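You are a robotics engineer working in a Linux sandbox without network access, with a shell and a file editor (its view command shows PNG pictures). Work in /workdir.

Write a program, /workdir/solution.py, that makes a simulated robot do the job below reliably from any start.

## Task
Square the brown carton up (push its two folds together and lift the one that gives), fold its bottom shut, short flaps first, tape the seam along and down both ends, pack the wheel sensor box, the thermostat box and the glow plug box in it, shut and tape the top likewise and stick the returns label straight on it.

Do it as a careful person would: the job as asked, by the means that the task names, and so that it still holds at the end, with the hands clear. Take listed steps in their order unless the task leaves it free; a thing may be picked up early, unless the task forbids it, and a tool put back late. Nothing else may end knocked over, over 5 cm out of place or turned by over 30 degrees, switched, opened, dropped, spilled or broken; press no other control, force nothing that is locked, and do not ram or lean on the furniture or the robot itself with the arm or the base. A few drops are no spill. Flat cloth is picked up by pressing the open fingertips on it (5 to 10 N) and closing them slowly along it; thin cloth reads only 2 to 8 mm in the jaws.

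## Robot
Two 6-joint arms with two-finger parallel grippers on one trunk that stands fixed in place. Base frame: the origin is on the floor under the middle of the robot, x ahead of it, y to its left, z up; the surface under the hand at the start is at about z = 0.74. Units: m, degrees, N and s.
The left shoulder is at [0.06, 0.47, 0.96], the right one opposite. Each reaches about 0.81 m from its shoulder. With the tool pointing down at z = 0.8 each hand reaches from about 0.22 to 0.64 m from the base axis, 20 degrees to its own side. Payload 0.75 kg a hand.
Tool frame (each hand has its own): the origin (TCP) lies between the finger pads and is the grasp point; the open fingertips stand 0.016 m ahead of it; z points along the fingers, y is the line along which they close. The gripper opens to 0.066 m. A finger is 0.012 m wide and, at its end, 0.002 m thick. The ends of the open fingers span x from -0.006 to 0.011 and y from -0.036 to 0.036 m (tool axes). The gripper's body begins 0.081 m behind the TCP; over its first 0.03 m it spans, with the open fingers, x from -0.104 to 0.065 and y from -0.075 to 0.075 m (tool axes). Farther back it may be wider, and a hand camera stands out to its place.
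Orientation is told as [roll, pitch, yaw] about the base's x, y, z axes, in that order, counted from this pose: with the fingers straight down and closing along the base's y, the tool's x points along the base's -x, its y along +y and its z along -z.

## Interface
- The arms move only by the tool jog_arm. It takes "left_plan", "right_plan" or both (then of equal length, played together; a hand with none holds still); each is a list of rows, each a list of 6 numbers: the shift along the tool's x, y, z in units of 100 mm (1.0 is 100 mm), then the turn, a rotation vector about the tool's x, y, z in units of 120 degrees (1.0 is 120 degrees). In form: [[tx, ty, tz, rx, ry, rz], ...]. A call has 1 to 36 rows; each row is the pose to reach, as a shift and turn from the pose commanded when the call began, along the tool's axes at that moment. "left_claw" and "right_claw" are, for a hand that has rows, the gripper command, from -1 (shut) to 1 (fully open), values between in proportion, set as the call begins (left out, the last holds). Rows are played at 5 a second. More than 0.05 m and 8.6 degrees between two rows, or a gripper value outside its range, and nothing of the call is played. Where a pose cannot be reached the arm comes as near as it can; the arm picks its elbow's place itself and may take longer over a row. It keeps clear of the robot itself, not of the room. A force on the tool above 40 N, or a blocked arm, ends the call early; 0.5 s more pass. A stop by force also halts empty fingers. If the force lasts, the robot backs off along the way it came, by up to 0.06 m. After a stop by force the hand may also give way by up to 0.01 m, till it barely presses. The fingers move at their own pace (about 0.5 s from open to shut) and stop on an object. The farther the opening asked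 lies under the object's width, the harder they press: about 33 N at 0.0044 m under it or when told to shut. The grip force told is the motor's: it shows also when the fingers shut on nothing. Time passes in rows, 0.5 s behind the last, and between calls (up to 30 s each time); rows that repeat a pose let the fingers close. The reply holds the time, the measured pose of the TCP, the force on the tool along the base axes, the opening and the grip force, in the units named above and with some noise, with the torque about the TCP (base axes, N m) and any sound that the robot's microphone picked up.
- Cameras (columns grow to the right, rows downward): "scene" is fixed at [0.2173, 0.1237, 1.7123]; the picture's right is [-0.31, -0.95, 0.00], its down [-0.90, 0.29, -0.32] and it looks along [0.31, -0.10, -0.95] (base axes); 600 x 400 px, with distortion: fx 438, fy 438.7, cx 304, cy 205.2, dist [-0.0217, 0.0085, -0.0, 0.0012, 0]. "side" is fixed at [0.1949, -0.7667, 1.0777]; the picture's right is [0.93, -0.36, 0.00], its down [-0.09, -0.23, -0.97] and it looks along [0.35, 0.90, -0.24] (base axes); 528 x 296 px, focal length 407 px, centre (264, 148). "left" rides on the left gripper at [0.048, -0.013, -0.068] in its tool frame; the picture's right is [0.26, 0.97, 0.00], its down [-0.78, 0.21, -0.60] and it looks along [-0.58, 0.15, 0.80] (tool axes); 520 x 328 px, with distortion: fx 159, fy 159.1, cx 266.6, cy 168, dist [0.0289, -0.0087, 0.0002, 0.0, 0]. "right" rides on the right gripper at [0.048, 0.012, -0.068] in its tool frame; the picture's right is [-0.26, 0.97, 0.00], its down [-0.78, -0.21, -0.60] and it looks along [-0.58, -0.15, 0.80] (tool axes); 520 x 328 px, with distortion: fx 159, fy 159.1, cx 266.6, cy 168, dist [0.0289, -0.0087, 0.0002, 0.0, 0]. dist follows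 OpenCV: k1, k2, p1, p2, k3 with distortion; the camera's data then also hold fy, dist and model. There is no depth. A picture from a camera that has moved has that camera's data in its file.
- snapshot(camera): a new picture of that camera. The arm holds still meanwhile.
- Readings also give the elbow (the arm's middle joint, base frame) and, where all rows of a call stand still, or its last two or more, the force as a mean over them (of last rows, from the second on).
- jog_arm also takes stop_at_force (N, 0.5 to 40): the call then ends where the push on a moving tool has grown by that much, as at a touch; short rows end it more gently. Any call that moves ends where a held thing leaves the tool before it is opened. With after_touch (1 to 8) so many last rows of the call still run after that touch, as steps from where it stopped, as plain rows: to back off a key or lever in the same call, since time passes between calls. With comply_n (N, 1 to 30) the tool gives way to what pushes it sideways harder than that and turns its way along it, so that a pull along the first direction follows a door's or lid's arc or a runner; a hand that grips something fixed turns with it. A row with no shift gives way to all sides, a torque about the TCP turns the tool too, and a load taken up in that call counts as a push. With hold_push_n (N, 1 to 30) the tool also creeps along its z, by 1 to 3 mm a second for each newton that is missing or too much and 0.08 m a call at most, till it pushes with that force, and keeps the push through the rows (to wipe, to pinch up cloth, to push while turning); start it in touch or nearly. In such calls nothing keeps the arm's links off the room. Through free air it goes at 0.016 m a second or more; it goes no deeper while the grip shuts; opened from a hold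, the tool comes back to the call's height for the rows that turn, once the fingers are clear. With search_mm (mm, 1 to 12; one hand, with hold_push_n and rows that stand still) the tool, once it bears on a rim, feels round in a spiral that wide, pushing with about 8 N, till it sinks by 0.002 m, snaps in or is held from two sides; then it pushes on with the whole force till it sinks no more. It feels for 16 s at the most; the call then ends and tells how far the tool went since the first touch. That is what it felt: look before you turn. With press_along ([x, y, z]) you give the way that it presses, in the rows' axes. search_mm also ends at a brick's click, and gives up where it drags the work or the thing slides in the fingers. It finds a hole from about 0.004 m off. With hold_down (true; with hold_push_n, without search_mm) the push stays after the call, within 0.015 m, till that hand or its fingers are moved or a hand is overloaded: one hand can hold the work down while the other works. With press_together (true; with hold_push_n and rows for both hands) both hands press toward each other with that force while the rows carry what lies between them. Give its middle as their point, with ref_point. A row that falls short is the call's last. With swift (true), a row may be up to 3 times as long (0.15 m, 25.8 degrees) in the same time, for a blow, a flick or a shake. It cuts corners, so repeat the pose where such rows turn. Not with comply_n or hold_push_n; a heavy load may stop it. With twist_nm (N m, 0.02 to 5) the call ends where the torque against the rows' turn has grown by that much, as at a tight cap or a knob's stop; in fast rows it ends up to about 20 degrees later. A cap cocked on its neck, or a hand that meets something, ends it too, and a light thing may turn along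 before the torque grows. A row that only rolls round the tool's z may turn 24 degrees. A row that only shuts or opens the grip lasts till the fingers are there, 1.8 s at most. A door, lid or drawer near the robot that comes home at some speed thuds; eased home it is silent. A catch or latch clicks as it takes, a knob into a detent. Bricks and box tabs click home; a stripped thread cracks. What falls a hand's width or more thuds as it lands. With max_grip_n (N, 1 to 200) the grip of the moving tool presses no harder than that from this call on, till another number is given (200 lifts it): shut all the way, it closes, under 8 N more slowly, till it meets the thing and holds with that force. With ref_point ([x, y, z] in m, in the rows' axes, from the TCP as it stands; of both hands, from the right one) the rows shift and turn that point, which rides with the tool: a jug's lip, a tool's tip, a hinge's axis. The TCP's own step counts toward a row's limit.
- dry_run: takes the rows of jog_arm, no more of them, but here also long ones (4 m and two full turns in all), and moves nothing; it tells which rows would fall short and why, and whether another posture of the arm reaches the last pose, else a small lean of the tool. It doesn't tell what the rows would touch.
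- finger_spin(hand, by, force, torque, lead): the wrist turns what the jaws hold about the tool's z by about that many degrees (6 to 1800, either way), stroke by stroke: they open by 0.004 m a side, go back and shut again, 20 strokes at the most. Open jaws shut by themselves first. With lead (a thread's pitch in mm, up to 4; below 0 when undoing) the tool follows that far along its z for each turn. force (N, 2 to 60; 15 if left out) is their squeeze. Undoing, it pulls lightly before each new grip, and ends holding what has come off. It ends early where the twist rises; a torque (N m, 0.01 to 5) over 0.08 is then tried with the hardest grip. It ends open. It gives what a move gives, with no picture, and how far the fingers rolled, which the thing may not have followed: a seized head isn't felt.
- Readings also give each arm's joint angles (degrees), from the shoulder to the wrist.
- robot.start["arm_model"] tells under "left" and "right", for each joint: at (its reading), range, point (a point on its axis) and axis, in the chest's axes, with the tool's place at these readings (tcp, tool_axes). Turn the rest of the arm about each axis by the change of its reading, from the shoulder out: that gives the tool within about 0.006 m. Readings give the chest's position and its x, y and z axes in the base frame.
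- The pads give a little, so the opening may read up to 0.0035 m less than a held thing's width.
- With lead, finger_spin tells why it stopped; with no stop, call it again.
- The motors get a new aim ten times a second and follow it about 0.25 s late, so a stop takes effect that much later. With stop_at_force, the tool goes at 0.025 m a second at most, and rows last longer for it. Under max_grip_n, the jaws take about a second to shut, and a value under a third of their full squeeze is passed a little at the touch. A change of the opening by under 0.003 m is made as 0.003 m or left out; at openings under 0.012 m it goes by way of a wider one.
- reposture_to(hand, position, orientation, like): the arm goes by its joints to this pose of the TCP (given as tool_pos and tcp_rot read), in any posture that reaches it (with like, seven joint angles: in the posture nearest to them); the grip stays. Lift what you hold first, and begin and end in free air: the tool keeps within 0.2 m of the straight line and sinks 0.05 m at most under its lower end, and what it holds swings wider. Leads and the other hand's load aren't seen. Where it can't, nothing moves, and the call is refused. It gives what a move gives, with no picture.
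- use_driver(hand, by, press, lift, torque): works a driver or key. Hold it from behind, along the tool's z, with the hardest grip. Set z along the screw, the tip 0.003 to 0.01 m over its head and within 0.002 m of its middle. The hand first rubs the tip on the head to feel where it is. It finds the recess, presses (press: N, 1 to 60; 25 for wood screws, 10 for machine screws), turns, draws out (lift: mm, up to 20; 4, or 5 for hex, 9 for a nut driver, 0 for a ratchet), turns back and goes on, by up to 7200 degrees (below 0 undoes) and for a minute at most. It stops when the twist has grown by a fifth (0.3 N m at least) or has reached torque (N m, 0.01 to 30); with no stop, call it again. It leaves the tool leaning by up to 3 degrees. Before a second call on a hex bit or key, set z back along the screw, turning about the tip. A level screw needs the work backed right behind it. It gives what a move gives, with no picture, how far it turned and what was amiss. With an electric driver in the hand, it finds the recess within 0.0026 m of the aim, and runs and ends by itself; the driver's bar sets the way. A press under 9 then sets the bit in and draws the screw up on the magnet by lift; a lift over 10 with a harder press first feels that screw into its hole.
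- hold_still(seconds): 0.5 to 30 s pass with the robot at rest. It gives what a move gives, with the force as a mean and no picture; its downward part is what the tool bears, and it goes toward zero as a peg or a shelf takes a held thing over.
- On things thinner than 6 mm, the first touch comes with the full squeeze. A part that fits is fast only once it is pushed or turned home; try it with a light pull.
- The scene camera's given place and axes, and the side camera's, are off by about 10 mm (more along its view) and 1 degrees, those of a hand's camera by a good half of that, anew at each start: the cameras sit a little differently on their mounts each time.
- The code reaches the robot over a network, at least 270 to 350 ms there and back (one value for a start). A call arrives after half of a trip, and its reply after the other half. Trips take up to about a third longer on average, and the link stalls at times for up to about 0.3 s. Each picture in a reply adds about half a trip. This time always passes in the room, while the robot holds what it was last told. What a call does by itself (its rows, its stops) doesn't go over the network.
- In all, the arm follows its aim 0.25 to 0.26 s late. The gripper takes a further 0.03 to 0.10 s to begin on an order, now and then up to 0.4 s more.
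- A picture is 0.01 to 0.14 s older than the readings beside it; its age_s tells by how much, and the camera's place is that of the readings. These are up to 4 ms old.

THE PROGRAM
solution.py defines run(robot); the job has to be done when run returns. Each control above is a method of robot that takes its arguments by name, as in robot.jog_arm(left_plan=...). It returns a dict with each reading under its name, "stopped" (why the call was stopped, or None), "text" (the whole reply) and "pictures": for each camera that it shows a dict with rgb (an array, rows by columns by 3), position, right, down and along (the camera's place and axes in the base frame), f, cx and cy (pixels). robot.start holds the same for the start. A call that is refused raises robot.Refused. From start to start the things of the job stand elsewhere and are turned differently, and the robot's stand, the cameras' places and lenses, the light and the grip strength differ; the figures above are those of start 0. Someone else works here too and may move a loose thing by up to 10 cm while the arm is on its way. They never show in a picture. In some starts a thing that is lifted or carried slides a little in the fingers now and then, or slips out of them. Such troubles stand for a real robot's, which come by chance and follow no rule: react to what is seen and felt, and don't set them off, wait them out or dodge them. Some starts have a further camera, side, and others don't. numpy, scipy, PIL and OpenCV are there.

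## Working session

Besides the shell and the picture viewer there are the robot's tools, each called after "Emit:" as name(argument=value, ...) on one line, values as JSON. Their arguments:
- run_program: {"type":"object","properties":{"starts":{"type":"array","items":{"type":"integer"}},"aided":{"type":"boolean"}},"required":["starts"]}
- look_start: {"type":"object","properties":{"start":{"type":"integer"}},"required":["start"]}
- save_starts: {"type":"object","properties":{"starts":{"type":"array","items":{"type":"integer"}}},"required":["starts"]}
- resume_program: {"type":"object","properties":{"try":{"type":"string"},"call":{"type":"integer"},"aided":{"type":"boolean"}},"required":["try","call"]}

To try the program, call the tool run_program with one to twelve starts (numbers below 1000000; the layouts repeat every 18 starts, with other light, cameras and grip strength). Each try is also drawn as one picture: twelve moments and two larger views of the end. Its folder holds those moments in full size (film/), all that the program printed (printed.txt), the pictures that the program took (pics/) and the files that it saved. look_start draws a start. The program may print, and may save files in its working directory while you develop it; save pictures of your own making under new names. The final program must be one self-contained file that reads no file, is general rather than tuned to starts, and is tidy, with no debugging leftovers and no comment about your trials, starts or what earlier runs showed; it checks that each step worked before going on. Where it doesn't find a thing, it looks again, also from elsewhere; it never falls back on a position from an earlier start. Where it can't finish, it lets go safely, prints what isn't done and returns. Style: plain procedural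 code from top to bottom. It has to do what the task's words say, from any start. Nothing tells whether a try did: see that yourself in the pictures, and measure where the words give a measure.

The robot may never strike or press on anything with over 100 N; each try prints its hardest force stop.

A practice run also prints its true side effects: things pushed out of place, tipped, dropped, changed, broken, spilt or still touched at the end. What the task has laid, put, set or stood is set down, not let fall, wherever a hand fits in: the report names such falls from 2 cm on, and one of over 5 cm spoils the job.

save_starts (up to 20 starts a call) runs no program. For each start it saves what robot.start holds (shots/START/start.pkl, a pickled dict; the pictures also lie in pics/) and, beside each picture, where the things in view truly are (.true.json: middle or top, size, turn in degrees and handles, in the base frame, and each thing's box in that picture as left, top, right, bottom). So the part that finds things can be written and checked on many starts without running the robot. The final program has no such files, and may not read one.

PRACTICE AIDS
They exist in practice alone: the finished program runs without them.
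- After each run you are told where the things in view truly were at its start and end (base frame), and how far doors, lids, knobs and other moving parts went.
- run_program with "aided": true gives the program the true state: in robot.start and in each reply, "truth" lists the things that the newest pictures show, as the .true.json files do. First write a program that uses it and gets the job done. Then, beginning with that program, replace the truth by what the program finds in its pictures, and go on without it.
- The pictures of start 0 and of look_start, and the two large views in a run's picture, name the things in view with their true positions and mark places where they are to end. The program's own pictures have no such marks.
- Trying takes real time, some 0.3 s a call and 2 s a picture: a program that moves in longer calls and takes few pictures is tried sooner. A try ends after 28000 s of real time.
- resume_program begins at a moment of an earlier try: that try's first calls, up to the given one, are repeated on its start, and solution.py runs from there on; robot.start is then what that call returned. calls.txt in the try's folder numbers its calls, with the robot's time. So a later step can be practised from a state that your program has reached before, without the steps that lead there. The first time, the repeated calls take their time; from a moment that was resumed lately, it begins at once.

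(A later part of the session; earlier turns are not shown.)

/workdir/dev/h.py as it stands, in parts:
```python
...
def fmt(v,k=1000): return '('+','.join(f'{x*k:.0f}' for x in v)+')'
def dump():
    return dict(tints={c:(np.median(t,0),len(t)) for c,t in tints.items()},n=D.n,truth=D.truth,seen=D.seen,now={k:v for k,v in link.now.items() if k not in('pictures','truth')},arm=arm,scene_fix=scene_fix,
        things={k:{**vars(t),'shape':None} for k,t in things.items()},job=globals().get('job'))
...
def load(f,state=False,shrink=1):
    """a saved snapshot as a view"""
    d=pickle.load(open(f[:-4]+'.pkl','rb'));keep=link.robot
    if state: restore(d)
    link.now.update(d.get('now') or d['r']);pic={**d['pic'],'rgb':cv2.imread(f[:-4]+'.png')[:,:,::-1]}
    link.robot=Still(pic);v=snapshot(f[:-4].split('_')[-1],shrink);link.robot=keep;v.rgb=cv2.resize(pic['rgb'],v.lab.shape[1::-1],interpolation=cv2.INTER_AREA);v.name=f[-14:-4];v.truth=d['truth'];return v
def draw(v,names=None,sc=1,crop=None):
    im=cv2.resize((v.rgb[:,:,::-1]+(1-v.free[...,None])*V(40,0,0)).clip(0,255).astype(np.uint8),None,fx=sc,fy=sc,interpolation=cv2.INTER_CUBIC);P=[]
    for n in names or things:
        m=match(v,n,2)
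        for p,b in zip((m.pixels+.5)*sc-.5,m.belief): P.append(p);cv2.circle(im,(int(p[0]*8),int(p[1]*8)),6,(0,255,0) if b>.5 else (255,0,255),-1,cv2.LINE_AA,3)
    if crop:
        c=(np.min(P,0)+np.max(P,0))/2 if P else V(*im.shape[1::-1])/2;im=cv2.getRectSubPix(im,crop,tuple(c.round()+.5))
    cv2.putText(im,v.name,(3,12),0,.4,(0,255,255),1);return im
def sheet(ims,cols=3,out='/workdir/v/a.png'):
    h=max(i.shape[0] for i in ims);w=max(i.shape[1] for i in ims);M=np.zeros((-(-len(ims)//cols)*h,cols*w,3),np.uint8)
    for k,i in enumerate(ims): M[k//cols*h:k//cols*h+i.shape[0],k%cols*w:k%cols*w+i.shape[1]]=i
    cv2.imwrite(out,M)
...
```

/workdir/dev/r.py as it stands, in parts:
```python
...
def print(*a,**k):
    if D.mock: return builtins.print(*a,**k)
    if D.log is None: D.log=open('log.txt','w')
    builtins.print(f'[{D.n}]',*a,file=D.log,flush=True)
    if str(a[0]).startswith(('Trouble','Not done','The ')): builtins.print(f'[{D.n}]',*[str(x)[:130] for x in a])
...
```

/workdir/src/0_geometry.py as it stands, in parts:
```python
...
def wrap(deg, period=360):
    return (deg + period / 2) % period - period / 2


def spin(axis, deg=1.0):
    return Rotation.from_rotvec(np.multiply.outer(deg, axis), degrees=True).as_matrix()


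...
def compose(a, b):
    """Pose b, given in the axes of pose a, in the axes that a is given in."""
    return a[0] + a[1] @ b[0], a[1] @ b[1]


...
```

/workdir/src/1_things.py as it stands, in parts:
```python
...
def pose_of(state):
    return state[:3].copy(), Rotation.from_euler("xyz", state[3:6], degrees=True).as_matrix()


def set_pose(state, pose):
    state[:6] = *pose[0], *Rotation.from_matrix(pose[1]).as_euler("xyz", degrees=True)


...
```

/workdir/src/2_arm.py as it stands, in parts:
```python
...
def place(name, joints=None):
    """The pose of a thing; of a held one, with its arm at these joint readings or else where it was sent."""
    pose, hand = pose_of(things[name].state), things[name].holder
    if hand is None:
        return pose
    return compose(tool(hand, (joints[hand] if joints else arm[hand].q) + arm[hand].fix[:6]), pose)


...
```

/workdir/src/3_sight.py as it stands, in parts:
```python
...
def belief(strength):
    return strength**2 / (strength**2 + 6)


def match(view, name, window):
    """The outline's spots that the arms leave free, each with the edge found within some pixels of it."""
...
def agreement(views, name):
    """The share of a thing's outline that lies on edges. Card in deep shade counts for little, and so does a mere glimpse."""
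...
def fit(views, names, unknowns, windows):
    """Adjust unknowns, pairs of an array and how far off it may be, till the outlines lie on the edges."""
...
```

```bash
cd /workdir && grep -h "in hand gun" runs/130_*/log.txt | awk 'NR%3==0' | cut -c1-100; sed -n '/def gun_blocks/,/^def /p' src/1_things.py; grep -n "^ROLL\|^HUB\|ROLLER =" src/*.py; cat dev/wall3.py
```

```text
[174] in hand gun (-4,-0,8) (-0,2,0)  true-est (-4,-3,-0) yaw -9 tilt 89
[434] in hand gun (-2,-0,-6) (-0,-2,1)  true-est (-4,0,2) yaw 0 tilt 88
[198] in hand gun (-2,-0,-5) (0,-2,0)  true-est (-3,-8,1) yaw -3 tilt 88
[439] in hand gun (-1,0,-9) (-0,-3,0)  true-est (-5,-8,1) yaw -2 tilt 87
[177] in hand gun (0,-0,-7) (-0,-3,0)  true-est (-5,-1,1) yaw 2 tilt 88
[417] in hand gun (-1,-0,-2) (-0,-1,-0)  true-est (-6,-1,1) yaw 2 tilt 89
[230] in hand gun (1,-0,-7) (0,-2,0)  true-est (-3,2,-1) yaw -1 tilt 88
[470] in hand gun (-0,-0,-9) (0,-3,0)  true-est (-2,2,-1) yaw -1 tilt 87
[177] in hand gun (-1,-0,-8) (-0,-3,0)  true-est (4,-0,-1) yaw -0 tilt 87
[416] in hand gun (-2,0,-8) (-0,-3,0)  true-est (4,-0,-1) yaw -1 tilt 87
[176] in hand gun (1,-0,-4) (0,-1,0)  true-est (4,2,1) yaw 2 tilt 89
[451] in hand gun (-0,-0,-5) (0,-2,0)  true-est (3,2,-0) yaw 2 tilt 89
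[199] in hand gun (-0,0,-5) (0,-2,0)  true-est (-1,1,-1) yaw -2 tilt 87
[468] in hand gun (1,-0,-7) (0,-3,0)  true-est (-3,1,-1) yaw -2 tilt 87
[177] in hand gun (-0,-0,0) (0,0,0)  true-est (1,-4,1) yaw -1 tilt 90
[445] in hand gun (1,-0,-3) (0,-1,-0)  true-est (1,-4,1) yaw -1 tilt 89
[177] in hand gun (-2,-0,-12) (0,-4,0)  true-est (-2,-3,-1) yaw 3 tilt 87
[448] in hand gun (-2,0,-7) (-0,-3,0)  true-est (-4,-3,-0) yaw -1 tilt 87
[179] in hand gun (-1,-0,-9) (0,-3,0)  true-est (-2,-3,0) yaw 2 tilt 87
[429] in hand gun (-2,-0,-2) (-0,-1,0)  true-est (-3,-2,1) yaw 2 tilt 90
[174] in hand gun (-0,0,-6) (-0,-3,0)  true-est (-7,-7,0) yaw -2 tilt 87
[439] in hand gun (-1,0,-8) (-0,-3,0)  true-est (-9,-6,-0) yaw -2 tilt 87
[176] in hand gun (-0,0,-5) (0,-2,-0)  true-est (-3,2,-2) yaw 4 tilt 90
[458] in hand gun (0,-0,-7) (0,-2,360)  true-est (-1,2,-1) yaw 5 tilt 90
def gun_blocks(_):
    """Hub, roll, handle and roller. The roller is at the origin and the handle runs along x."""
    return [Block(HUB, vec(0.036, 0.036, 0.025), "red", sides=24),
            Block(HUB, vec(ROLL, ROLL, 0.0238), "orange", sides=24),
            Block(vec(0.2265, 0.033, 0), vec(0.065, 0.0096, 0.0155), "red"),
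            Block(vec(0.003, 0.006, 0), vec(0.017, 0.02, 0.029))]


def label_blocks(_):
src/1_things.py:9:ROLLER, ROLL, HUB = 0.012, 0.0543, vec(0.1025, 0.06, 0)
"""roller position (rigid-grip estimate) and moment at each call on the second wall"""
exec(open('/workdir/dev/h.py').read())
for d in sorted(sum((glob.glob(f'/workdir/runs/{r}*/calls.pkl') for r in sys.argv[1:]),[])):
    f=open(d,'rb');L=None
    while f.peek(1):
        n,name,st,k,r=pickle.load(f)
        g=glob.glob(d[:-9]+f's{n-1:03d}_scene.pkl')
        if 'draw_tape' in st and g:
            nxt=[x for x in sorted(glob.glob(d[:-9]+'s*.pkl')) if int(x.split('/')[-1][1:4])>n][0]
            restore(pickle.load(open(g[0],'rb')));vs=[load(d[:-9]+f's{n-2:03d}_right.png',shrink=2),load(g[0][:-3]+'png')]
            keep=snapshot;it=iter(vs);snapshot=lambda *a:next(it);look_in_hand('gun',['scene']);snapshot=keep
            L=[d.split('/')[-2][-3:],n,'B' if things['carton'].state[PITCH]==180 else 'T',f"g{r['right_finger_force']:.0f}"]
        if L and 'right_plan' in k and 'draw_tape' in st:
            link.now.update(r);C=level_frame(things['carton'].state);p=compose(compose(inverse(C),actual('right')),pose_of(things['gun'].state))
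            h=''.join(w[0] for l in r['text'].split('\n') if l.startswith('heard') for w in l[7:].split(', '))
            L.append(f"[{(p[0][1]-WALL-ROLLER)*1e3:.0f},{(p[0][2]-LID)*1e3:.0f} p{np.degrees(np.arcsin(p[1][2,0])):.0f} M{(r['right_moment']@C[1])[0]*100:.0f} o{r['right_opening']*1e3:.1f}{h}]")
        elif L: print(*L[:4],*L[5:-2]);L=None
```

```bash
cd /workdir && sed -n '/^def look_in_hand/,/^def /p' src/*.py; sed -n '/^def match/,/^def agreement/p' src/3_sight.py | head -150; cat dev/lih.py
```

```text
def look_in_hand(name, cameras=()):
    """See how a held thing sits between the fingers, in which it may have slid."""
    state, before, found = things[name].state, things[name].state.copy(), []
    views = [snapshot(things[name].holder, 2), *map(snapshot, cameras)]
    for slide, tilt in product((0, -0.015, 0.015), (0, -10, 10)):
        set_pose(state, compose((X * slide, spin(Y, tilt)), pose_of(before)))
        fit(views, [name], [(state, [0.01, 0.002 if name in BOXES else 0.0005, 0.015, 0.5, 5, 0.5])], (16, 12, 8, 4, 3))
        found.append((agreement(views, name) - 6 * norm(state[:3] - before[:3]) * (name in BOXES), state.copy()))
    score, state[:] = max(found, key=lambda pair: pair[0])
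    if score < 0.25:
        state[:] = before
        raise Trouble(f"the {name} is not seen in the hand")
# ---------------------------------------------------------------- squaring and turning the carton

# Where the carton stands (x, y, yaw) while it is folded, taped, packed and labelled.
WORK = (0.433, -0.051, 38.5)


def level_frame(state):
def match(view, name, window):
    """The outline's spots that the arms leave free, each with the edge found within some pixels of it."""
    spots = outline(view, name)
    free = sample(view.free, spots.pixels) > 0.5
    spots = SimpleNamespace(**{key: values[free] for key, values in vars(spots).items()})
    offsets = np.arange(-window, window + 0.1, 0.25 if window < 5 else 1)
    pixels = spots.pixels[:, None] + spots.normals[:, None] * offsets[:, None]
    strength = np.zeros(pixels.shape[:2])
    for colour in set(spots.colours):
        own = spots.colours == colour
        strength[own] = contrast(view, pixels[own], spots.normals[own, None], colour)
    merit = belief(strength) * (strength >= maximum_filter(strength, (1, 7))) * np.exp(-(offsets / window)**2 / 2)
    spots.edges, spots.belief = pixels[np.arange(len(pixels)), merit.argmax(axis=1)], merit.max(axis=1)
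    return spots


def agreement(views, name):
exec(open('/workdir/dev/h.py').read())
import re
L=[]
for f in sorted(glob.glob('/workdir/runs/113*/log.txt')+glob.glob('/workdir/runs/09[689]*/log.txt')):
    for m in re.finditer(r'\[(\d+)\] in hand (.* box)',open(f).read()): L.append((f[:-7]+f's{int(m[1]):03d}_left.png',m[2]))
def one(a):
    f,name=a
    v=load(f,True,2)
    state=things[name].state;b0=state.copy();p,R=pose_of(state)
    # centred
    set_pose(state,(p*[1,0,1],R))
    before=state.copy();found=[]
    for slide,tilt in product((0,-.015,.015),(0,-10,10)):
        set_pose(state,compose((X*slide,spin(Y,tilt)),pose_of(before)))
        fit([v],[name],[(state,[0.01,0.002,0.015,0.5,5,0.5])],(16,12,8,4,3))
        found.append((agreement([v],name)-6*norm(state[:3]-before[:3]),state.copy(),match(v,name,2).belief.sum()))
    best=max(found,key=lambda p:p[0]);s=best[1]
    others=[p for p in found if norm(p[1][:3]-s[:3])>.007]
    o=max(others,key=lambda p:p[0]) if others else (0,s,0)
    return f"{f[14:-9]:22s}{name[0]} y0={b0[1]*1000:.0f} {best[0]:.2f} {best[2]:.0f} {fmt(s[:3]-before[:3])} {wrap(s[4]-before[4]):.0f} | {o[0]:.2f} {o[2]:.0f} {fmt(o[1][:3]-before[:3])}",best[0]-o[0],s[:3]-before[:3],b0[1]
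from multiprocessing import Pool
with Pool(2) as P: R=P.map(one,L)
print(len(R));d=np.array([r[2] for r in R]);print('mean',fmt(d.mean(0),1e4),'sd',fmt(d.std(0),1e4),'y0 sd',np.std([r[3] for r in R]),np.corrcoef(d[:,1],[r[3] for r in R])[0,1])
for r in R:
    if r[1]<.12 or norm(r[2])>.007: print(r[0])
```

```bash
cd /workdir && sed -n '/^def agreement/,/^def locate/p' src/3_sight.py | head -90; cat > dev/lg2.py <<'E'
exec(open('/workdir/dev/h.py').read())
d='/workdir/runs/132_start509';I=[]
for n in (174,279):
    r=load(f'{d}/s{n-1:03d}_right.png',True,2);s=load(f'{d}/s{n:03d}_scene.png',True);views=[r,s]
    state=things['gun'].state;before=state.copy();F=[]
    I+=[draw(r,['gun'],2),draw(s,['gun'],3,(400,400))]
    for slide,tilt in product((0,-.015,.015),(0,-10,10)):
        set_pose(state,compose((X*slide,spin(Y,tilt)),pose_of(before)))
        fit(views,['gun'],[(state,[0.01,0.0005,0.015,0.5,5,0.5])],(16,12,8,4,3))
        print(slide,tilt,f"{agreement(views,'gun'):.3f}",[f"{match(v,'gun',2).belief.sum():.0f}/{len(match(v,'gun',2).belief)}" for v in views],fmt(state[:3]-before[:3]),fmt(wrap(state[3:6]-before[3:6]),1));F.append((agreement(views,'gun'),state.copy()))
    state[:]=max(F,key=lambda p:p[0])[1]
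    I+=[draw(r,['gun'],2),draw(s,['gun'],3,(400,400))]
    break
sheet(I,2)
E
python3 dev/lg2.py
```

```text
def agreement(views, name):
    """The share of a thing's outline that lies on edges. Card in deep shade counts for little, and so does a mere glimpse."""
    found, sought = 0, 6
    for view in views:
        spots = match(view, name, 2)
        weights = np.where((spots.colours == "brown") & (sample(view.lab, spots.pixels)[:, 0] < 12), 0.15, 1)
        found, sought = found + weights @ spots.belief, sought + weights.sum()
    return found / sought


def fit(views, names, unknowns, windows):
    """Adjust unknowns, pairs of an array and how far off it may be, till the outlines lie on the edges."""
    slots = [(values, i, spreads[i]) for values, spreads in unknowns for i in np.flatnonzero(spreads)]
    gone = np.zeros(len(slots))

    def misses():
        parts = [Block(*map(np.array, zip(*blocks(name, views[0].joints)))) for name in names]
        found = []
        for view, matches in zip(views, marks):
            points = [block.middle[m.part] + np.einsum("nij,nj->ni", block.axes[m.part], m.local * block.half[m.part])
                      for block, m in zip(parts, matches)]
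            found.append(project(view, np.concatenate(points)))
        return ((np.concatenate(found) - edges) * normals).sum(axis=1)

    for window in windows:
        marks = [[match(view, name, window) for name in names] for view in views]
        edges, normals, beliefs = map(np.concatenate, zip(*[(m.edges, m.normals, m.belief) for row in marks for m in row]))
        now, slopes, step = misses(), [], np.zeros(len(slots))
        for values, i, spread in slots:
            values[i] += spread / 100
            slopes.append((misses() - now) * 100)
            values[i] -= spread / 100
        slopes = np.array(slopes)
        for _ in range(12):
            weighted = slopes * 0.3 * beliefs / (1 + ((now + step @ slopes) / (window / 3))**2) / (window / 2)**2
            step = -np.linalg.solve(weighted @ slopes.T + np.eye(len(slots)), weighted @ now + gone)
        gone += step
        for (values, i, spread), part in zip(slots, step):
            values[i] += spread * part


def search(view, name, reach):
    """The three states, within a reach in x, y and yaw, in which a thing's outline best suits a view."""
    state = things[name].state
    guess = state.copy()
    size = max(norm(block.middle) + norm(block.half) for block in things[name].shape(state))
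    xs, ys, yaws = (np.linspace(-limit, limit, 1 + 2 * int(limit / step + 0.5))
                    for limit, step in zip(reach, (0.007, 0.007, min(0.5 / size, 10))))
    shifts = np.stack(np.meshgrid(xs, ys, 0, indexing="ij"), axis=-1)[:, :, 0]
    grid = np.dstack(np.meshgrid(np.arange(view.shape[1]), np.arange(view.shape[0])))

    @cache
    def edge_map(colour, sector):
        edges = belief(contrast(view, grid, vec(cos(sector * 20), sin(sector * 20)), colour)) + 0.3 * (1 - view.free)
        return cv2.GaussianBlur(maximum_filter(cv2.blur(np.float32(edges), (2, 2)), 3), (0, 0), 1) - np.float32(0.3)

    scores = np.zeros((len(yaws), len(xs), len(ys)))
    for score, yaw in zip(scores, yaws):
        state[YAW] = guess[YAW] + yaw
        spots, first = outline(view, name), blocks(name)[0]
        likely = sample(cv2.blur(view.shows[first.colour], (15, 15)) + 1 - view.free, project(view, first.middle + shifts)) > 0.1
        chosen = slice(None, None, 1 + len(spots.points) // 120)
        for point, normal, colour in zip(spots.points[chosen], spots.normals[chosen], spots.colours[chosen]):
            values = sample(edge_map(colour, round(heading(normal) / 20) % 18), project(view, point + shifts[likely]))
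            score[likely] += values / len(spots.points[chosen])
    state[:] = guess
    peaks = np.argsort(-scores * (scores >= maximum_filter(scores, 5)), axis=None)[:3]
    return [guess + np.r_[shifts[i, j], 0, 0, yaws[k], 0 * guess[6:]] for k, i, j in zip(*np.unravel_index(peaks, scores.shape))]
0 0 0.404 ['58/135', '23/61'] (-2,0,-4) (-0,-1,0)
0 -10 0.522 ['98/150', '15/61'] (-7,-0,21) (-0,8,0)
0 10 0.303 ['26/57', '15/73'] (-1,-0,-25) (0,-10,0)
-0.015 0 0.287 ['13/67', '24/55'] (-14,-0,-2) (-0,-0,0)
-0.015 -10 0.459 ['76/132', '16/62'] (-8,-0,23) (-0,10,0)
-0.015 10 0.163 ['9/88', '19/76'] (-19,-0,-24) (0,-12,0)
0.015 0 0.148 ['28/182', '13/83'] (15,-0,9) (0,-2,0)
0.015 -10 0.297 ['32/95', '16/62'] (14,-0,21) (-0,11,0)
0.015 10 0.168 ['21/140', '15/73'] (14,-0,-28) (0,-12,0)
```

View /workdir/v/a.png

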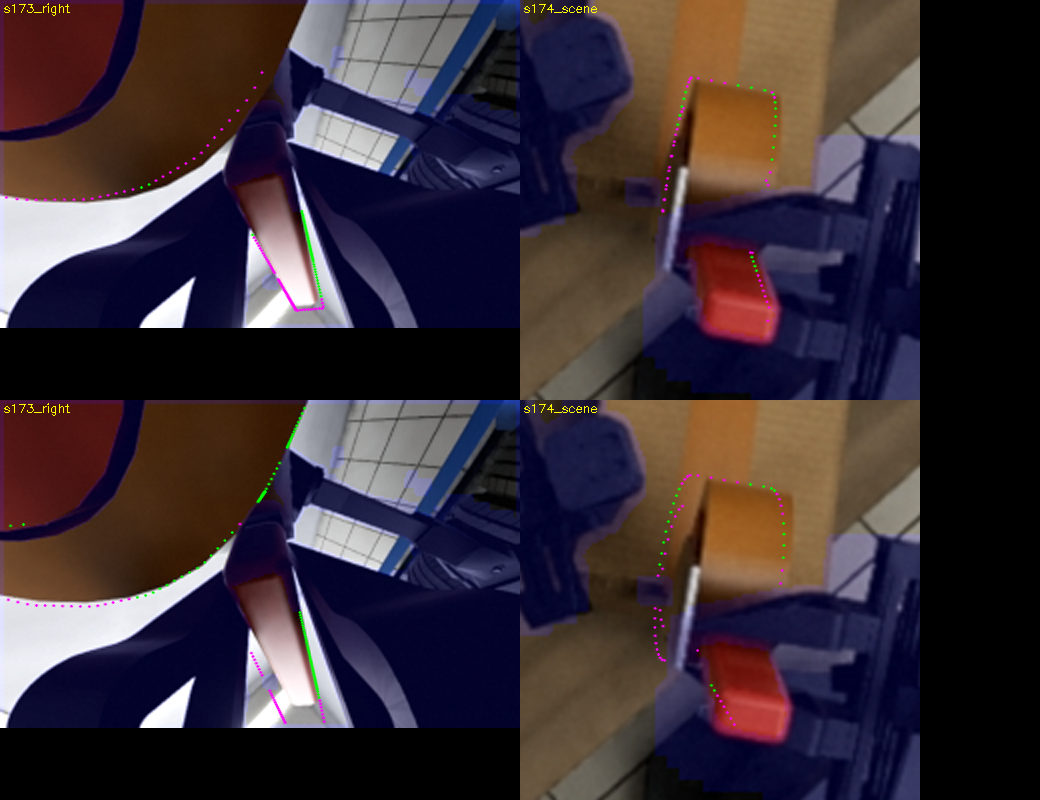

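```bash
cd /workdir && nproc && sed -n '/^def outline/,/^def match/p' src/3_sight.py | head -90; cat > dev/lg3.py <<'E'
import re,glob
n=0
for f in sorted(glob.glob('/workdir/runs/*/log.txt')):
    if int(f.split('/')[3][:3])<96: continue
    for m in re.finditer(r'\[(\d+)\] in hand gun \((.*?)\) \((.*?)\)(.*)',open(f).read()):
        n+=1;p=[float(x) for x in m[2].split(',')];a=[float(x) for x in m[3].split(',')]
        if a[1]>1.5 or a[1]<-4.5 or abs(p[0])>8: print(f.split('/')[3],m[1],m[2],m[3],m[4])
print(n)
E
python3 dev/lg3.py
```

```text
2
def outline(view, name):
    """The spots where the outline of a thing should show, with the way out of it in the picture."""
    position, parts, found = eye(view)[0], blocks(name, view.joints), []
    for index, block in enumerate(parts):
        spots = edge_spots(tuple(block.half), block.sides, 0.008 if norm(position - block.middle) > 0.1 else 0.002)
        facing = spots[:, 2:] @ ((position - block.middle) @ block.axes) > 1
        spots = spots[(facing[:, 0] != facing[:, 1]) & bool(block.colour)]
        found.append((np.full(len(spots), index), spots[:, 0] / block.half, *(spots.swapaxes(0, 1)[:2] @ block.axes.T)))
    part, local, out, along = map(np.concatenate, zip(*found))
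    points = np.array([block.middle for block in parts])[part] + out
    rays = points - position
    aside = unit(np.cross(rays, along))
    aside *= np.sign((aside * out).sum(axis=1, keepdims=True)) * norm(rays, axis=1, keepdims=True) / view.focal[0]
    keep = rays @ eye(view)[1][:, 2] > 0.02
    for index, block in enumerate(parts):
        parallel = np.array([abs(other.axes[:, 2] @ block.axes[:, 2]) > 0.95 for other in parts])[part]
        behind = (ray_enters(position, rays + aside, block) - 1) * norm(rays, axis=1)
        keep &= (part == index) | (behind > 0.05 * parallel * (name == "carton"))
    for block in blocks_around(name, view.joints):
        keep &= ray_enters(position, rays, block) > 0.995
    pixels = project(view, points)
    normals = unit((project(view, points + along * 1e-4) - pixels)[:, ::-1] * [1, -1] + 1e-12)
    normals *= np.sign((normals * (project(view, points + aside) - pixels)).sum(axis=1, keepdims=True))
    return SimpleNamespace(part=part[keep], local=local[keep], points=points[keep], pixels=pixels[keep],
                           normals=normals[keep], colours=np.array([block.colour for block in parts])[part[keep]])


def contrast(view, pixels, normals, colour):
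    """How sharply a patch of a colour ends at some pixels, going along the normals."""
    across, along = (norm(sample(view.lab, pixels + step) - sample(view.lab, pixels - step), axis=-1)
                     for step in (normals * 0.7, normals[..., ::-1] * [0.7, -0.7]))
    inside, outside = (sample(view.shows[colour], pixels + normals * reach) for reach in (-1.5, 2))
    return np.maximum(across - along, 0) * inside * (1 - 0.9 * outside * (colour != "brown")) * sample(view.free, pixels)


def belief(strength):
    return strength**2 / (strength**2 + 6)


def match(view, name, window):
096_start200 243 6,-0,4 0,2,360   true-est (-1,-0,-1) yaw -8 tilt 92
096_start204 196 8,0,3 -0,2,360   true-est (2,4,1) yaw -9 tilt 93
096_start204 430 9,-0,7 -0,3,360   true-est (2,4,2) yaw -12 tilt 95
096_start206 422 3,-0,5 -0,2,360   true-est (1,-0,-1) yaw -7 tilt 92
096_start207 160 1,0,17 0,6,-0   true-est (-2,2,1) yaw 4 tilt 97
096_start212 169 8,-0,5 -0,2,360   true-est (1,-3,0) yaw -9 tilt 92
096_start212 443 1,-0,10 -0,4,0   true-est (1,-2,0) yaw -4 tilt 94
096_start212 449 8,0,8 0,2,-0   true-est (1,-3,0) yaw -9 tilt 93
097_start217 223 8,-0,7 -0,2,360   true-est (6,5,-1) yaw 4 tilt 93
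097_start217 452 7,-0,10 -0,4,360   true-est (6,5,0) yaw -5 tilt 94
097_start220 170 7,-0,13 -0,4,360   true-est (-1,-2,-3) yaw 0 tilt 94
097_start220 392 7,-0,11 -0,4,360   true-est (-2,-2,-2) yaw 2 tilt 93
097_start221 404 2,0,12 -0,4,360   true-est (-8,-4,-1) yaw 8 tilt 94
097_start221 482 2,-0,8 -0,2,360   true-est (-7,-6,-1) yaw 1 tilt 93
097_start227 416 1,-0,-18 0,-7,0   true-est (-3,1,1) yaw 15 tilt 88
097_start231 190 8,-0,10 -0,3,360   true-est (-7,-10,-2) yaw 15 tilt 93
097_start231 419 6,0,9 -0,3,360   true-est (-6,-9,-1) yaw 3 tilt 93
098_start237 185 6,-0,6 -0,2,360   true-est (-2,-6,1) yaw 11 tilt 92
098_start239 402 7,0,14 -0,5,-0   true-est (-7,-5,-1) yaw 1 tilt 95
098_start240 160 -1,0,-7 0,-7,-0   true-est (0,4,1) yaw -3 tilt 83
098_start242 168 9,-0,5 -0,2,360   true-est (1,0,-1) yaw -2 tilt 92
098_start245 466 -1,0,6 -0,2,-0   true-est (-1,2,2) yaw -7 tilt 93
098_start245 550 6,-0,4 -0,2,360   true-est (-1,1,0) yaw -12 tilt 93
098_start251 407 -1,-0,3 -0,2,-0   true-est (-3,1,1) yaw -3 tilt 92
099_start209 184 -1,0,9 -0,3,-0   true-est (-2,2,-1) yaw 10 tilt 92
099_start209 417 0,0,23 -0,7,-0   true-est (-1,2,0) yaw 1 tilt 97
099_start256 405 1,-0,5 0,2,360   true-est (-1,-1,-0) yaw -10 tilt 92
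099_start258 400 3,-0,8 -0,3,360   true-est (2,3,2) yaw -3 tilt 93
099_start264 169 7,-0,6 -0,2,360   true-est (-1,-5,-2) yaw -10 tilt 93
099_start265 191 5,-0,7 -0,3,-0   true-est (-2,-2,-1) yaw -12 tilt 94
099_start265 409 2,-0,6 -0,2,360   true-est (-3,-4,-1) yaw 3 tilt 92
099_start267 190 4,0,8 -0,2,-0   true-est (-10,-10,-6) yaw 3 tilt 92
099_start267 448 1,-0,5 -0,2,-0   true-est (-8,-10,-3) yaw -18 tilt 93
099_start268 228 5,-0,4 -0,2,360   true-est (-1,1,-1) yaw -7 tilt 92
099_start268 453 2,-0,11 -0,4,-0   true-est (-2,2,-1) yaw 1 tilt 94
113_start258 407 3,-0,6 0,3,360   true-est (2,4,1) yaw -9 tilt 93
113_start261 161 1,0,3 -0,2,-0   true-est (-3,0,-0) yaw 9 tilt 91
113_start261 167 8,0,8 -0,2,360   true-est (-2,-1,3) yaw 3 tilt 92
113_start263 190 7,0,5 -0,2,360   true-est (-1,1,0) yaw -6 tilt 92
113_start263 424 8,0,6 -0,2,-0   true-est (-1,-0,2) yaw -4 tilt 92
113_start263 432 -1,-0,-16 0,-5,360   true-est (-3,2,-0) yaw 7 tilt 88
113_start268 176 1,0,19 -0,6,0   true-est (-4,-0,0) yaw -6 tilt 94
113_start268 285 -3,-0,17 -0,6,0   true-est (-5,-2,-2) yaw -17 tilt 90
113_start268 517 7,-0,6 0,2,360   true-est (-2,0,4) yaw -15 tilt 92
113_start270 169 3,-0,9 -0,3,360   true-est (5,-0,-1) yaw -10 tilt 94
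113_start273 195 4,-0,5 -0,2,360   true-est (-1,-5,1) yaw 32 tilt 91
113_start276 435 4,0,6 0,2,-0   true-est (1,3,1) yaw 9 tilt 92
113_start277 169 5,-0,5 -0,2,360   true-est (-2,0,-1) yaw -29 tilt 93
113_start278 162 4,-0,10 -0,3,-0   true-est (-0,1,0) yaw 3 tilt 93
113_start281 184 2,0,6 -0,2,-0   true-est (-2,2,0) yaw 3 tilt 91
113_start281 190 8,-0,6 -0,2,360   true-est (-1,1,-0) yaw -4 tilt 93
113_start281 410 -0,-0,7 -0,2,-0   true-est (-1,2,1) yaw -3 tilt 92
113_start281 416 7,-0,6 -0,2,360   true-est (-1,1,0) yaw -9 tilt 93
113_start284 406 1,-0,5 -0,2,360   true-est (3,-3,-0) yaw -14 tilt 92
118_start285 189 9,-0,15 -0,5,360   true-est (-7,-10,-3) yaw 8 tilt 95
118_start285 443 2,0,27 0,9,-0   true-est (-8,-8,-2) yaw 7 tilt 98
118_start285 449 2,-0,21 -0,7,360   true-est (-4,-10,-3) yaw -10 tilt 98
118_start285 556 7,-0,6 0,2,360   true-est (-7,-9,-1) yaw -1 tilt 93
118_start286 169 8,-0,6 -0,2,360   true-est (-2,1,-3) yaw -6 tilt 92
118_start286 425 1,-0,7 -0,2,360   true-est (-1,-1,-3) yaw -18 tilt 92
118_start287 184 -2,0,5 -0,2,-0   true-est (-3,1,1) yaw -3 tilt 92
118_start288 162 3,-0,12 -0,3,-0   true-est (4,0,0) yaw -10 tilt 94
118_start291 409 1,-0,6 -0,2,-0   true-est (-1,-6,1) yaw -0 tilt 92
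118_start291 415 3,-0,4 -0,2,360   true-est (-1,-7,0) yaw -1 tilt 92
118_start292 403 -0,-0,6 0,2,360   true-est (-1,-2,-3) yaw -14 tilt 92
118_start293 166 6,-0,4 -0,2,360   true-est (-4,-5,-0) yaw -3 tilt 92
118_start293 508 2,-0,8 -0,3,360   true-est (-5,-5,-1) yaw 2 tilt 92
118_start294 167 9,0,10 -0,4,360   true-est (2,4,1) yaw -2 tilt 94
118_start294 394 8,0,5 -0,2,360   true-est (1,4,0) yaw 2 tilt 93
118_start295 168 2,-0,11 0,5,0   true-est (-3,2,-1) yaw -16 tilt 92
118_start295 176 2,-0,-13 -0,-5,-0   true-est (-2,2,-2) yaw 3 tilt 86
118_start295 387 4,-0,16 -0,3,0   true-est (-3,0,-0) yaw -15 tilt 95
126_start303 472 4,-0,9 -0,3,360   true-est (-5,-9,-1) yaw -8 tilt 95
126_start308 426 5,-0,4 0,2,360   true-est (-2,-0,0) yaw -21 tilt 92
126_start311 166 9,-0,2 -0,1,360   true-est (-3,-4,0) yaw 1 tilt 92
126_start311 403 7,0,7 0,2,360   true-est (-5,-4,-1) yaw 14 tilt 92
126_start312 191 3,-0,5 -0,2,360   true-est (2,3,-0) yaw -3 tilt 92
126_start312 286 4,0,3 -0,2,360   true-est (2,3,-0) yaw -6 tilt 92
126_start313 168 3,-0,5 -0,2,360   true-est (-2,2,0) yaw 19 tilt 91
126_start315 160 1,-0,3 -0,2,-0   true-est (-2,0,0) yaw -3 tilt 91
126_start315 388 -1,0,5 0,2,-0   true-est (-2,0,0) yaw -4 tilt 92
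126_start315 394 7,-0,4 -0,2,360   true-est (-1,-1,-0) yaw -8 tilt 92
126_start317 198 1,-0,19 -0,6,0   true-est (-3,1,-2) yaw 0 tilt 96
126_start318 446 1,0,7 -0,3,360   true-est (-0,-3,-1) yaw -9 tilt 93
126_start320 168 12,-0,7 -0,3,360   true-est (1,-3,0) yaw 1 tilt 93
126_start320 417 7,-0,8 0,3,360   true-est (1,-3,-1) yaw 5 tilt 93
130_start268 174 -4,-0,8 -0,2,0   true-est (-4,-3,-0) yaw -9 tilt 89
130_start268 426 4,0,4 -0,2,359   true-est (-1,2,-0) yaw -14 tilt 92
130_start321 425 -3,0,6 -0,2,-0   true-est (-9,-9,-4) yaw 14 tilt 91
130_start321 431 6,-0,5 -0,2,360   true-est (-6,-10,-1) yaw 1 tilt 92
130_start322 169 6,-0,4 -0,2,360   true-est (-3,1,-2) yaw -2 tilt 92
130_start322 409 6,-0,4 -0,2,360   true-est (-3,2,-1) yaw -13 tilt 93
130_start325 168 10,-0,7 -0,2,360   true-est (7,3,-2) yaw -11 tilt 93
130_start325 443 4,-0,10 0,3,360   true-est (6,3,-1) yaw -11 tilt 94
130_start326 191 5,0,7 -0,3,360   true-est (-1,1,0) yaw 11 tilt 92
130_start326 460 5,-0,8 -0,3,360   true-est (-3,-1,-0) yaw 23 tilt 91
130_start328 169 9,0,7 0,3,360   true-est (-3,-1,-2) yaw 0 tilt 94
130_start328 440 9,-0,6 0,2,360   true-est (-3,-1,-2) yaw -4 tilt 93
130_start400 165 7,0,-11 0,-5,-0   true-est (-3,-0,-2) yaw -6 tilt 85
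130_start401 166 8,-0,8 0,3,360   true-est (-5,-5,-1) yaw 3 tilt 93
130_start401 425 -2,0,6 0,2,-0   true-est (-8,-5,-3) yaw 15 tilt 91
130_start401 431 5,0,11 -0,4,360   true-est (-6,-5,-2) yaw 9 tilt 93
132_start509 174 -7,-0,21 -0,8,0   true-est (-6,-7,-2) yaw -24 tilt 89
132_start509 279 -7,-0,24 -0,8,0   true-est (-8,-9,-3) yaw -24 tilt 90
518
```

```bash
cd /workdir && cat > dev/lg4.py <<'E'
exec(open('/workdir/dev/h.py').read())
import re
L=[]
for f in sorted(glob.glob('/workdir/runs/*/log.txt')):
    if int(f.split('/')[3][:3])<113: continue
    for m in re.finditer(r'\[(\d+)\] in hand gun',open(f).read()): L.append((f[:-7],int(m[1])))
def one(a):
    d,n=a
    fs_=[f'{d}s{n-2:03d}_right.png',f'{d}s{n-1:03d}_scene.png',f'{d}s{n:03d}_left.png'] if os.path.exists(f'{d}s{n:03d}_left.png') else [f'{d}s{n-1:03d}_right.png',f'{d}s{n:03d}_scene.png']
    try: views=[load(f,True,2 if i==0 else 1) for i,f in enumerate(fs_)]
    except Exception as e: return None
    T={t['name']:t for v in views for t in v.truth or []}.get('red tape gun')
    if not T: return None
    state=things['gun'].state;before=state.copy();F=[]
    def tilt(): return np.degrees(np.arccos(-place('gun')[1][2,2]))
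    t0=tilt()
    for slide,tl in product((0,-.015,.015),(0,-10,10)):
        set_pose(state,compose((X*slide,spin(Y,tl)),pose_of(before)))
        fit(views,['gun'],[(state,[0.01,0.0005,0.015,0.5,5,0.5])],(16,12,8,4,3))
        M=[match(v,'gun',2) for v in views]
        F.append(dict(ag=agreement(views,'gun'),d=np.r_[state[:3]-before[:3],wrap(state[3:6]-before[3:6])],tilt=tilt(),per=[(m.belief,m.pixels,m.part) for m in M]))
    return dict(name=d[14:-1]+f' {n}',true=T['tilt'],t0=t0,F=F)
from multiprocessing import Pool
with Pool(2) as P: R=[r for r in P.map(one,L,4) if r]
pickle.dump(R,open('/workdir/dev/lih.pkl','wb'));print(len(R),R[0]['true'],R[0]['t0'],[f['tilt'] for f in R[0]['F']])
E
export OMP_NUM_THREADS=1 OPENBLAS_NUM_THREADS=1; time python3 dev/lg4.py
```

```text
298 91 90.17747289045298 [np.float64(91.27029863348415), np.float64(91.58280439829052), np.float64(90.27765904290679), np.float64(91.4419291625177), np.float64(91.75918802816193), np.float64(90.68142254024463), np.float64(91.35028462459398), np.float64(91.53580026871094), np.float64(91.05485715348324)]
real	1m27.654s
user	2m48.230s
sys	0m2.963s
```

```bash
cd /workdir && cat > dev/lg5.py <<'E'
import pickle,numpy as np
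from numpy.linalg import norm
R=pickle.load(open('/workdir/dev/lih.pkl','rb'))
def per(f): return np.array([b.sum()/(len(b)+6) for b,_,_ in f['per']])
def dens(f,r=3):
    a=b=0
    for bl,px,_ in f['per']:
        if len(bl): w=1/(norm(px[:,None]-px,axis=2)<r).sum(1);a+=w@bl;b+=w.sum()
    return a/(b+6)
rules={'now':lambda f:f['ag'],'mean':lambda f:per(f).mean(),'dens':dens,'dens2':lambda f:dens(f,2)}
for k in (2,4,6):
    rules[f'now-{k}']=lambda f,k=k:f['ag']-k*norm(f['d'][:3])
    rules[f'mean-{k}']=lambda f,k=k:per(f).mean()-k*norm(f['d'][:3])
    rules[f'dens-{k}']=lambda f,k=k:dens(f)-k*norm(f['d'][:3])
rules['min']=lambda f:per(f)[:2].min();rules['scene']=lambda f:per(f)[1];rules['prod']=lambda f:per(f)[:2].prod()
for n,r in rules.items():
    e=np.array([max(x['F'],key=r)['tilt']-x['true'] for x in R])
    print(n,f'{e.std():.2f}',[(x['name'].replace('_start','/'),round(v)) for x,v in zip(R,e) if abs(v)>2.5])
print('margins (best right - best wrong)')
for n in ('now','mean','mean-2','mean-4','mean-6','dens','dens-2','dens-4','scene'):
    r=rules[n];M=[]
    for x in R:
        g=[r(f) for f in x['F'] if abs(f['tilt']-x['true'])<2.5];b=[r(f) for f in x['F'] if abs(f['tilt']-x['true'])>3.5]
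        if g and b: M.append((round(max(g)-max(b),2),x['name'].replace('_start','/')))
    print(n,*[f'{a}:{b}' for a,b in sorted(M)[:7]],sep='  ')
print('real',[(x['name'].replace('_start','/'),round(x['true']-x['t0'])) for x in R if abs(x['true']-x['t0'])>5])
E
python3 dev/lg5.py
```

```text
now 1.06 [('113/268 285', 6), ('126/311 174', 3), ('126/313 401', 3), ('130/268 174', 3), ('132/509 174', 9), ('132/509 279', 8)]
mean 0.92 [('118/295 168', 3), ('126/311 174', 3), ('126/313 401', 3), ('130/268 174', 3), ('132/509 174', 9)]
dens 1.03 [('118/294 175', -9), ('126/311 174', 3), ('126/313 401', 3), ('132/509 174', 9)]
dens2 1.04 [('118/285 457', 7), ('118/294 175', 5), ('126/311 174', 3), ('126/313 401', 3), ('130/268 174', 3), ('132/509 174', 9)]
now-2 0.92 [('126/311 174', 3), ('126/313 401', 3), ('130/268 174', 3), ('132/509 174', 9)]
mean-2 0.90 [('126/311 174', 3), ('126/313 401', 3), ('130/268 174', 3), ('132/509 174', 9)]
dens-2 0.91 [('126/311 174', 3), ('126/313 401', 3), ('132/509 174', 9)]
now-4 0.89 [('126/311 174', 3), ('126/313 401', 3), ('132/509 174', 9)]
mean-4 0.74 [('126/311 174', 3), ('126/313 401', 3), ('130/268 174', 3)]
dens-4 0.75 [('126/311 174', 3), ('126/313 401', 3)]
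now-6 0.90 [('126/311 174', 3), ('126/313 401', 3), ('132/509 174', 9)]
mean-6 0.73 [('126/311 174', 3), ('126/313 401', 3)]
dens-6 0.83 [('113/268 176', -7), ('126/311 174', 3), ('126/313 401', 3), ('132/509 265', 3)]
min 1.29 [('118/288 176', 6), ('118/294 175', 5), ('118/295 168', 3), ('118/295 387', 3), ('126/311 174', 3), ('126/312 191', -11), ('126/312 286', -10), ('126/313 176', -6), ('126/313 401', 3), ('130/268 174', 3)]
scene 1.33 [('113/273 189', -6), ('113/281 190', -3), ('118/288 176', 8), ('118/295 168', 3), ('118/295 387', 3), ('126/311 174', 3), ('126/312 191', -11), ('126/312 286', -10), ('126/313 176', -6), ('126/313 401', 3), ('130/268 174', 3)]
prod 1.14 [('118/295 168', 3), ('126/311 174', 3), ('126/312 191', -11), ('126/313 401', 3), ('130/268 174', 3), ('132/509 174', 9)]
margins (best right - best wrong)
now  -0.12:132/509 174  -0.02:132/509 279  -0.01:113/268 285  0.0:118/294 175  0.0:130/268 434  0.01:113/263 198  0.01:126/313 176
mean  -0.05:132/509 174  0.0:130/268 174  0.01:118/285 457  0.02:118/294 175  0.02:126/311 174  0.03:113/258 415  0.04:113/268 176
mean-2  -0.01:132/509 174  0.02:130/268 174  0.04:118/294 175  0.04:126/311 174  0.04:130/268 434  0.05:113/268 176  0.05:118/285 457
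mean-4  0.02:132/509 174  0.03:113/268 176  0.04:130/268 174  0.04:130/268 434  0.06:126/311 174  0.06:126/317 198  0.07:118/288 176
mean-6  0.01:113/268 176  0.03:126/317 198  0.04:130/268 434  0.06:130/268 174  0.06:132/509 174  0.07:118/288 176  0.08:126/311 174
dens  -0.05:132/509 174  -0.0:118/294 175  0.01:118/285 457  0.01:118/294 402  0.02:118/295 168  0.03:113/268 176  0.03:126/313 176
dens-2  -0.01:132/509 174  0.02:118/295 168  0.03:113/268 176  0.03:118/294 402  0.04:118/294 175  0.05:118/285 457  0.05:126/317 495
dens-4  0.01:113/268 176  0.02:132/509 174  0.03:118/295 168  0.06:118/294 402  0.06:126/317 495  0.06:126/319 199  0.07:118/288 176
scene  -0.16:126/312 191  -0.05:126/312 286  -0.02:113/273 189  -0.02:118/288 176  0.0:126/311 174  -0.0:126/313 176  0.01:130/268 174
real [('118/285 443', 8), ('118/285 449', 7), ('126/317 198', 5)]
```

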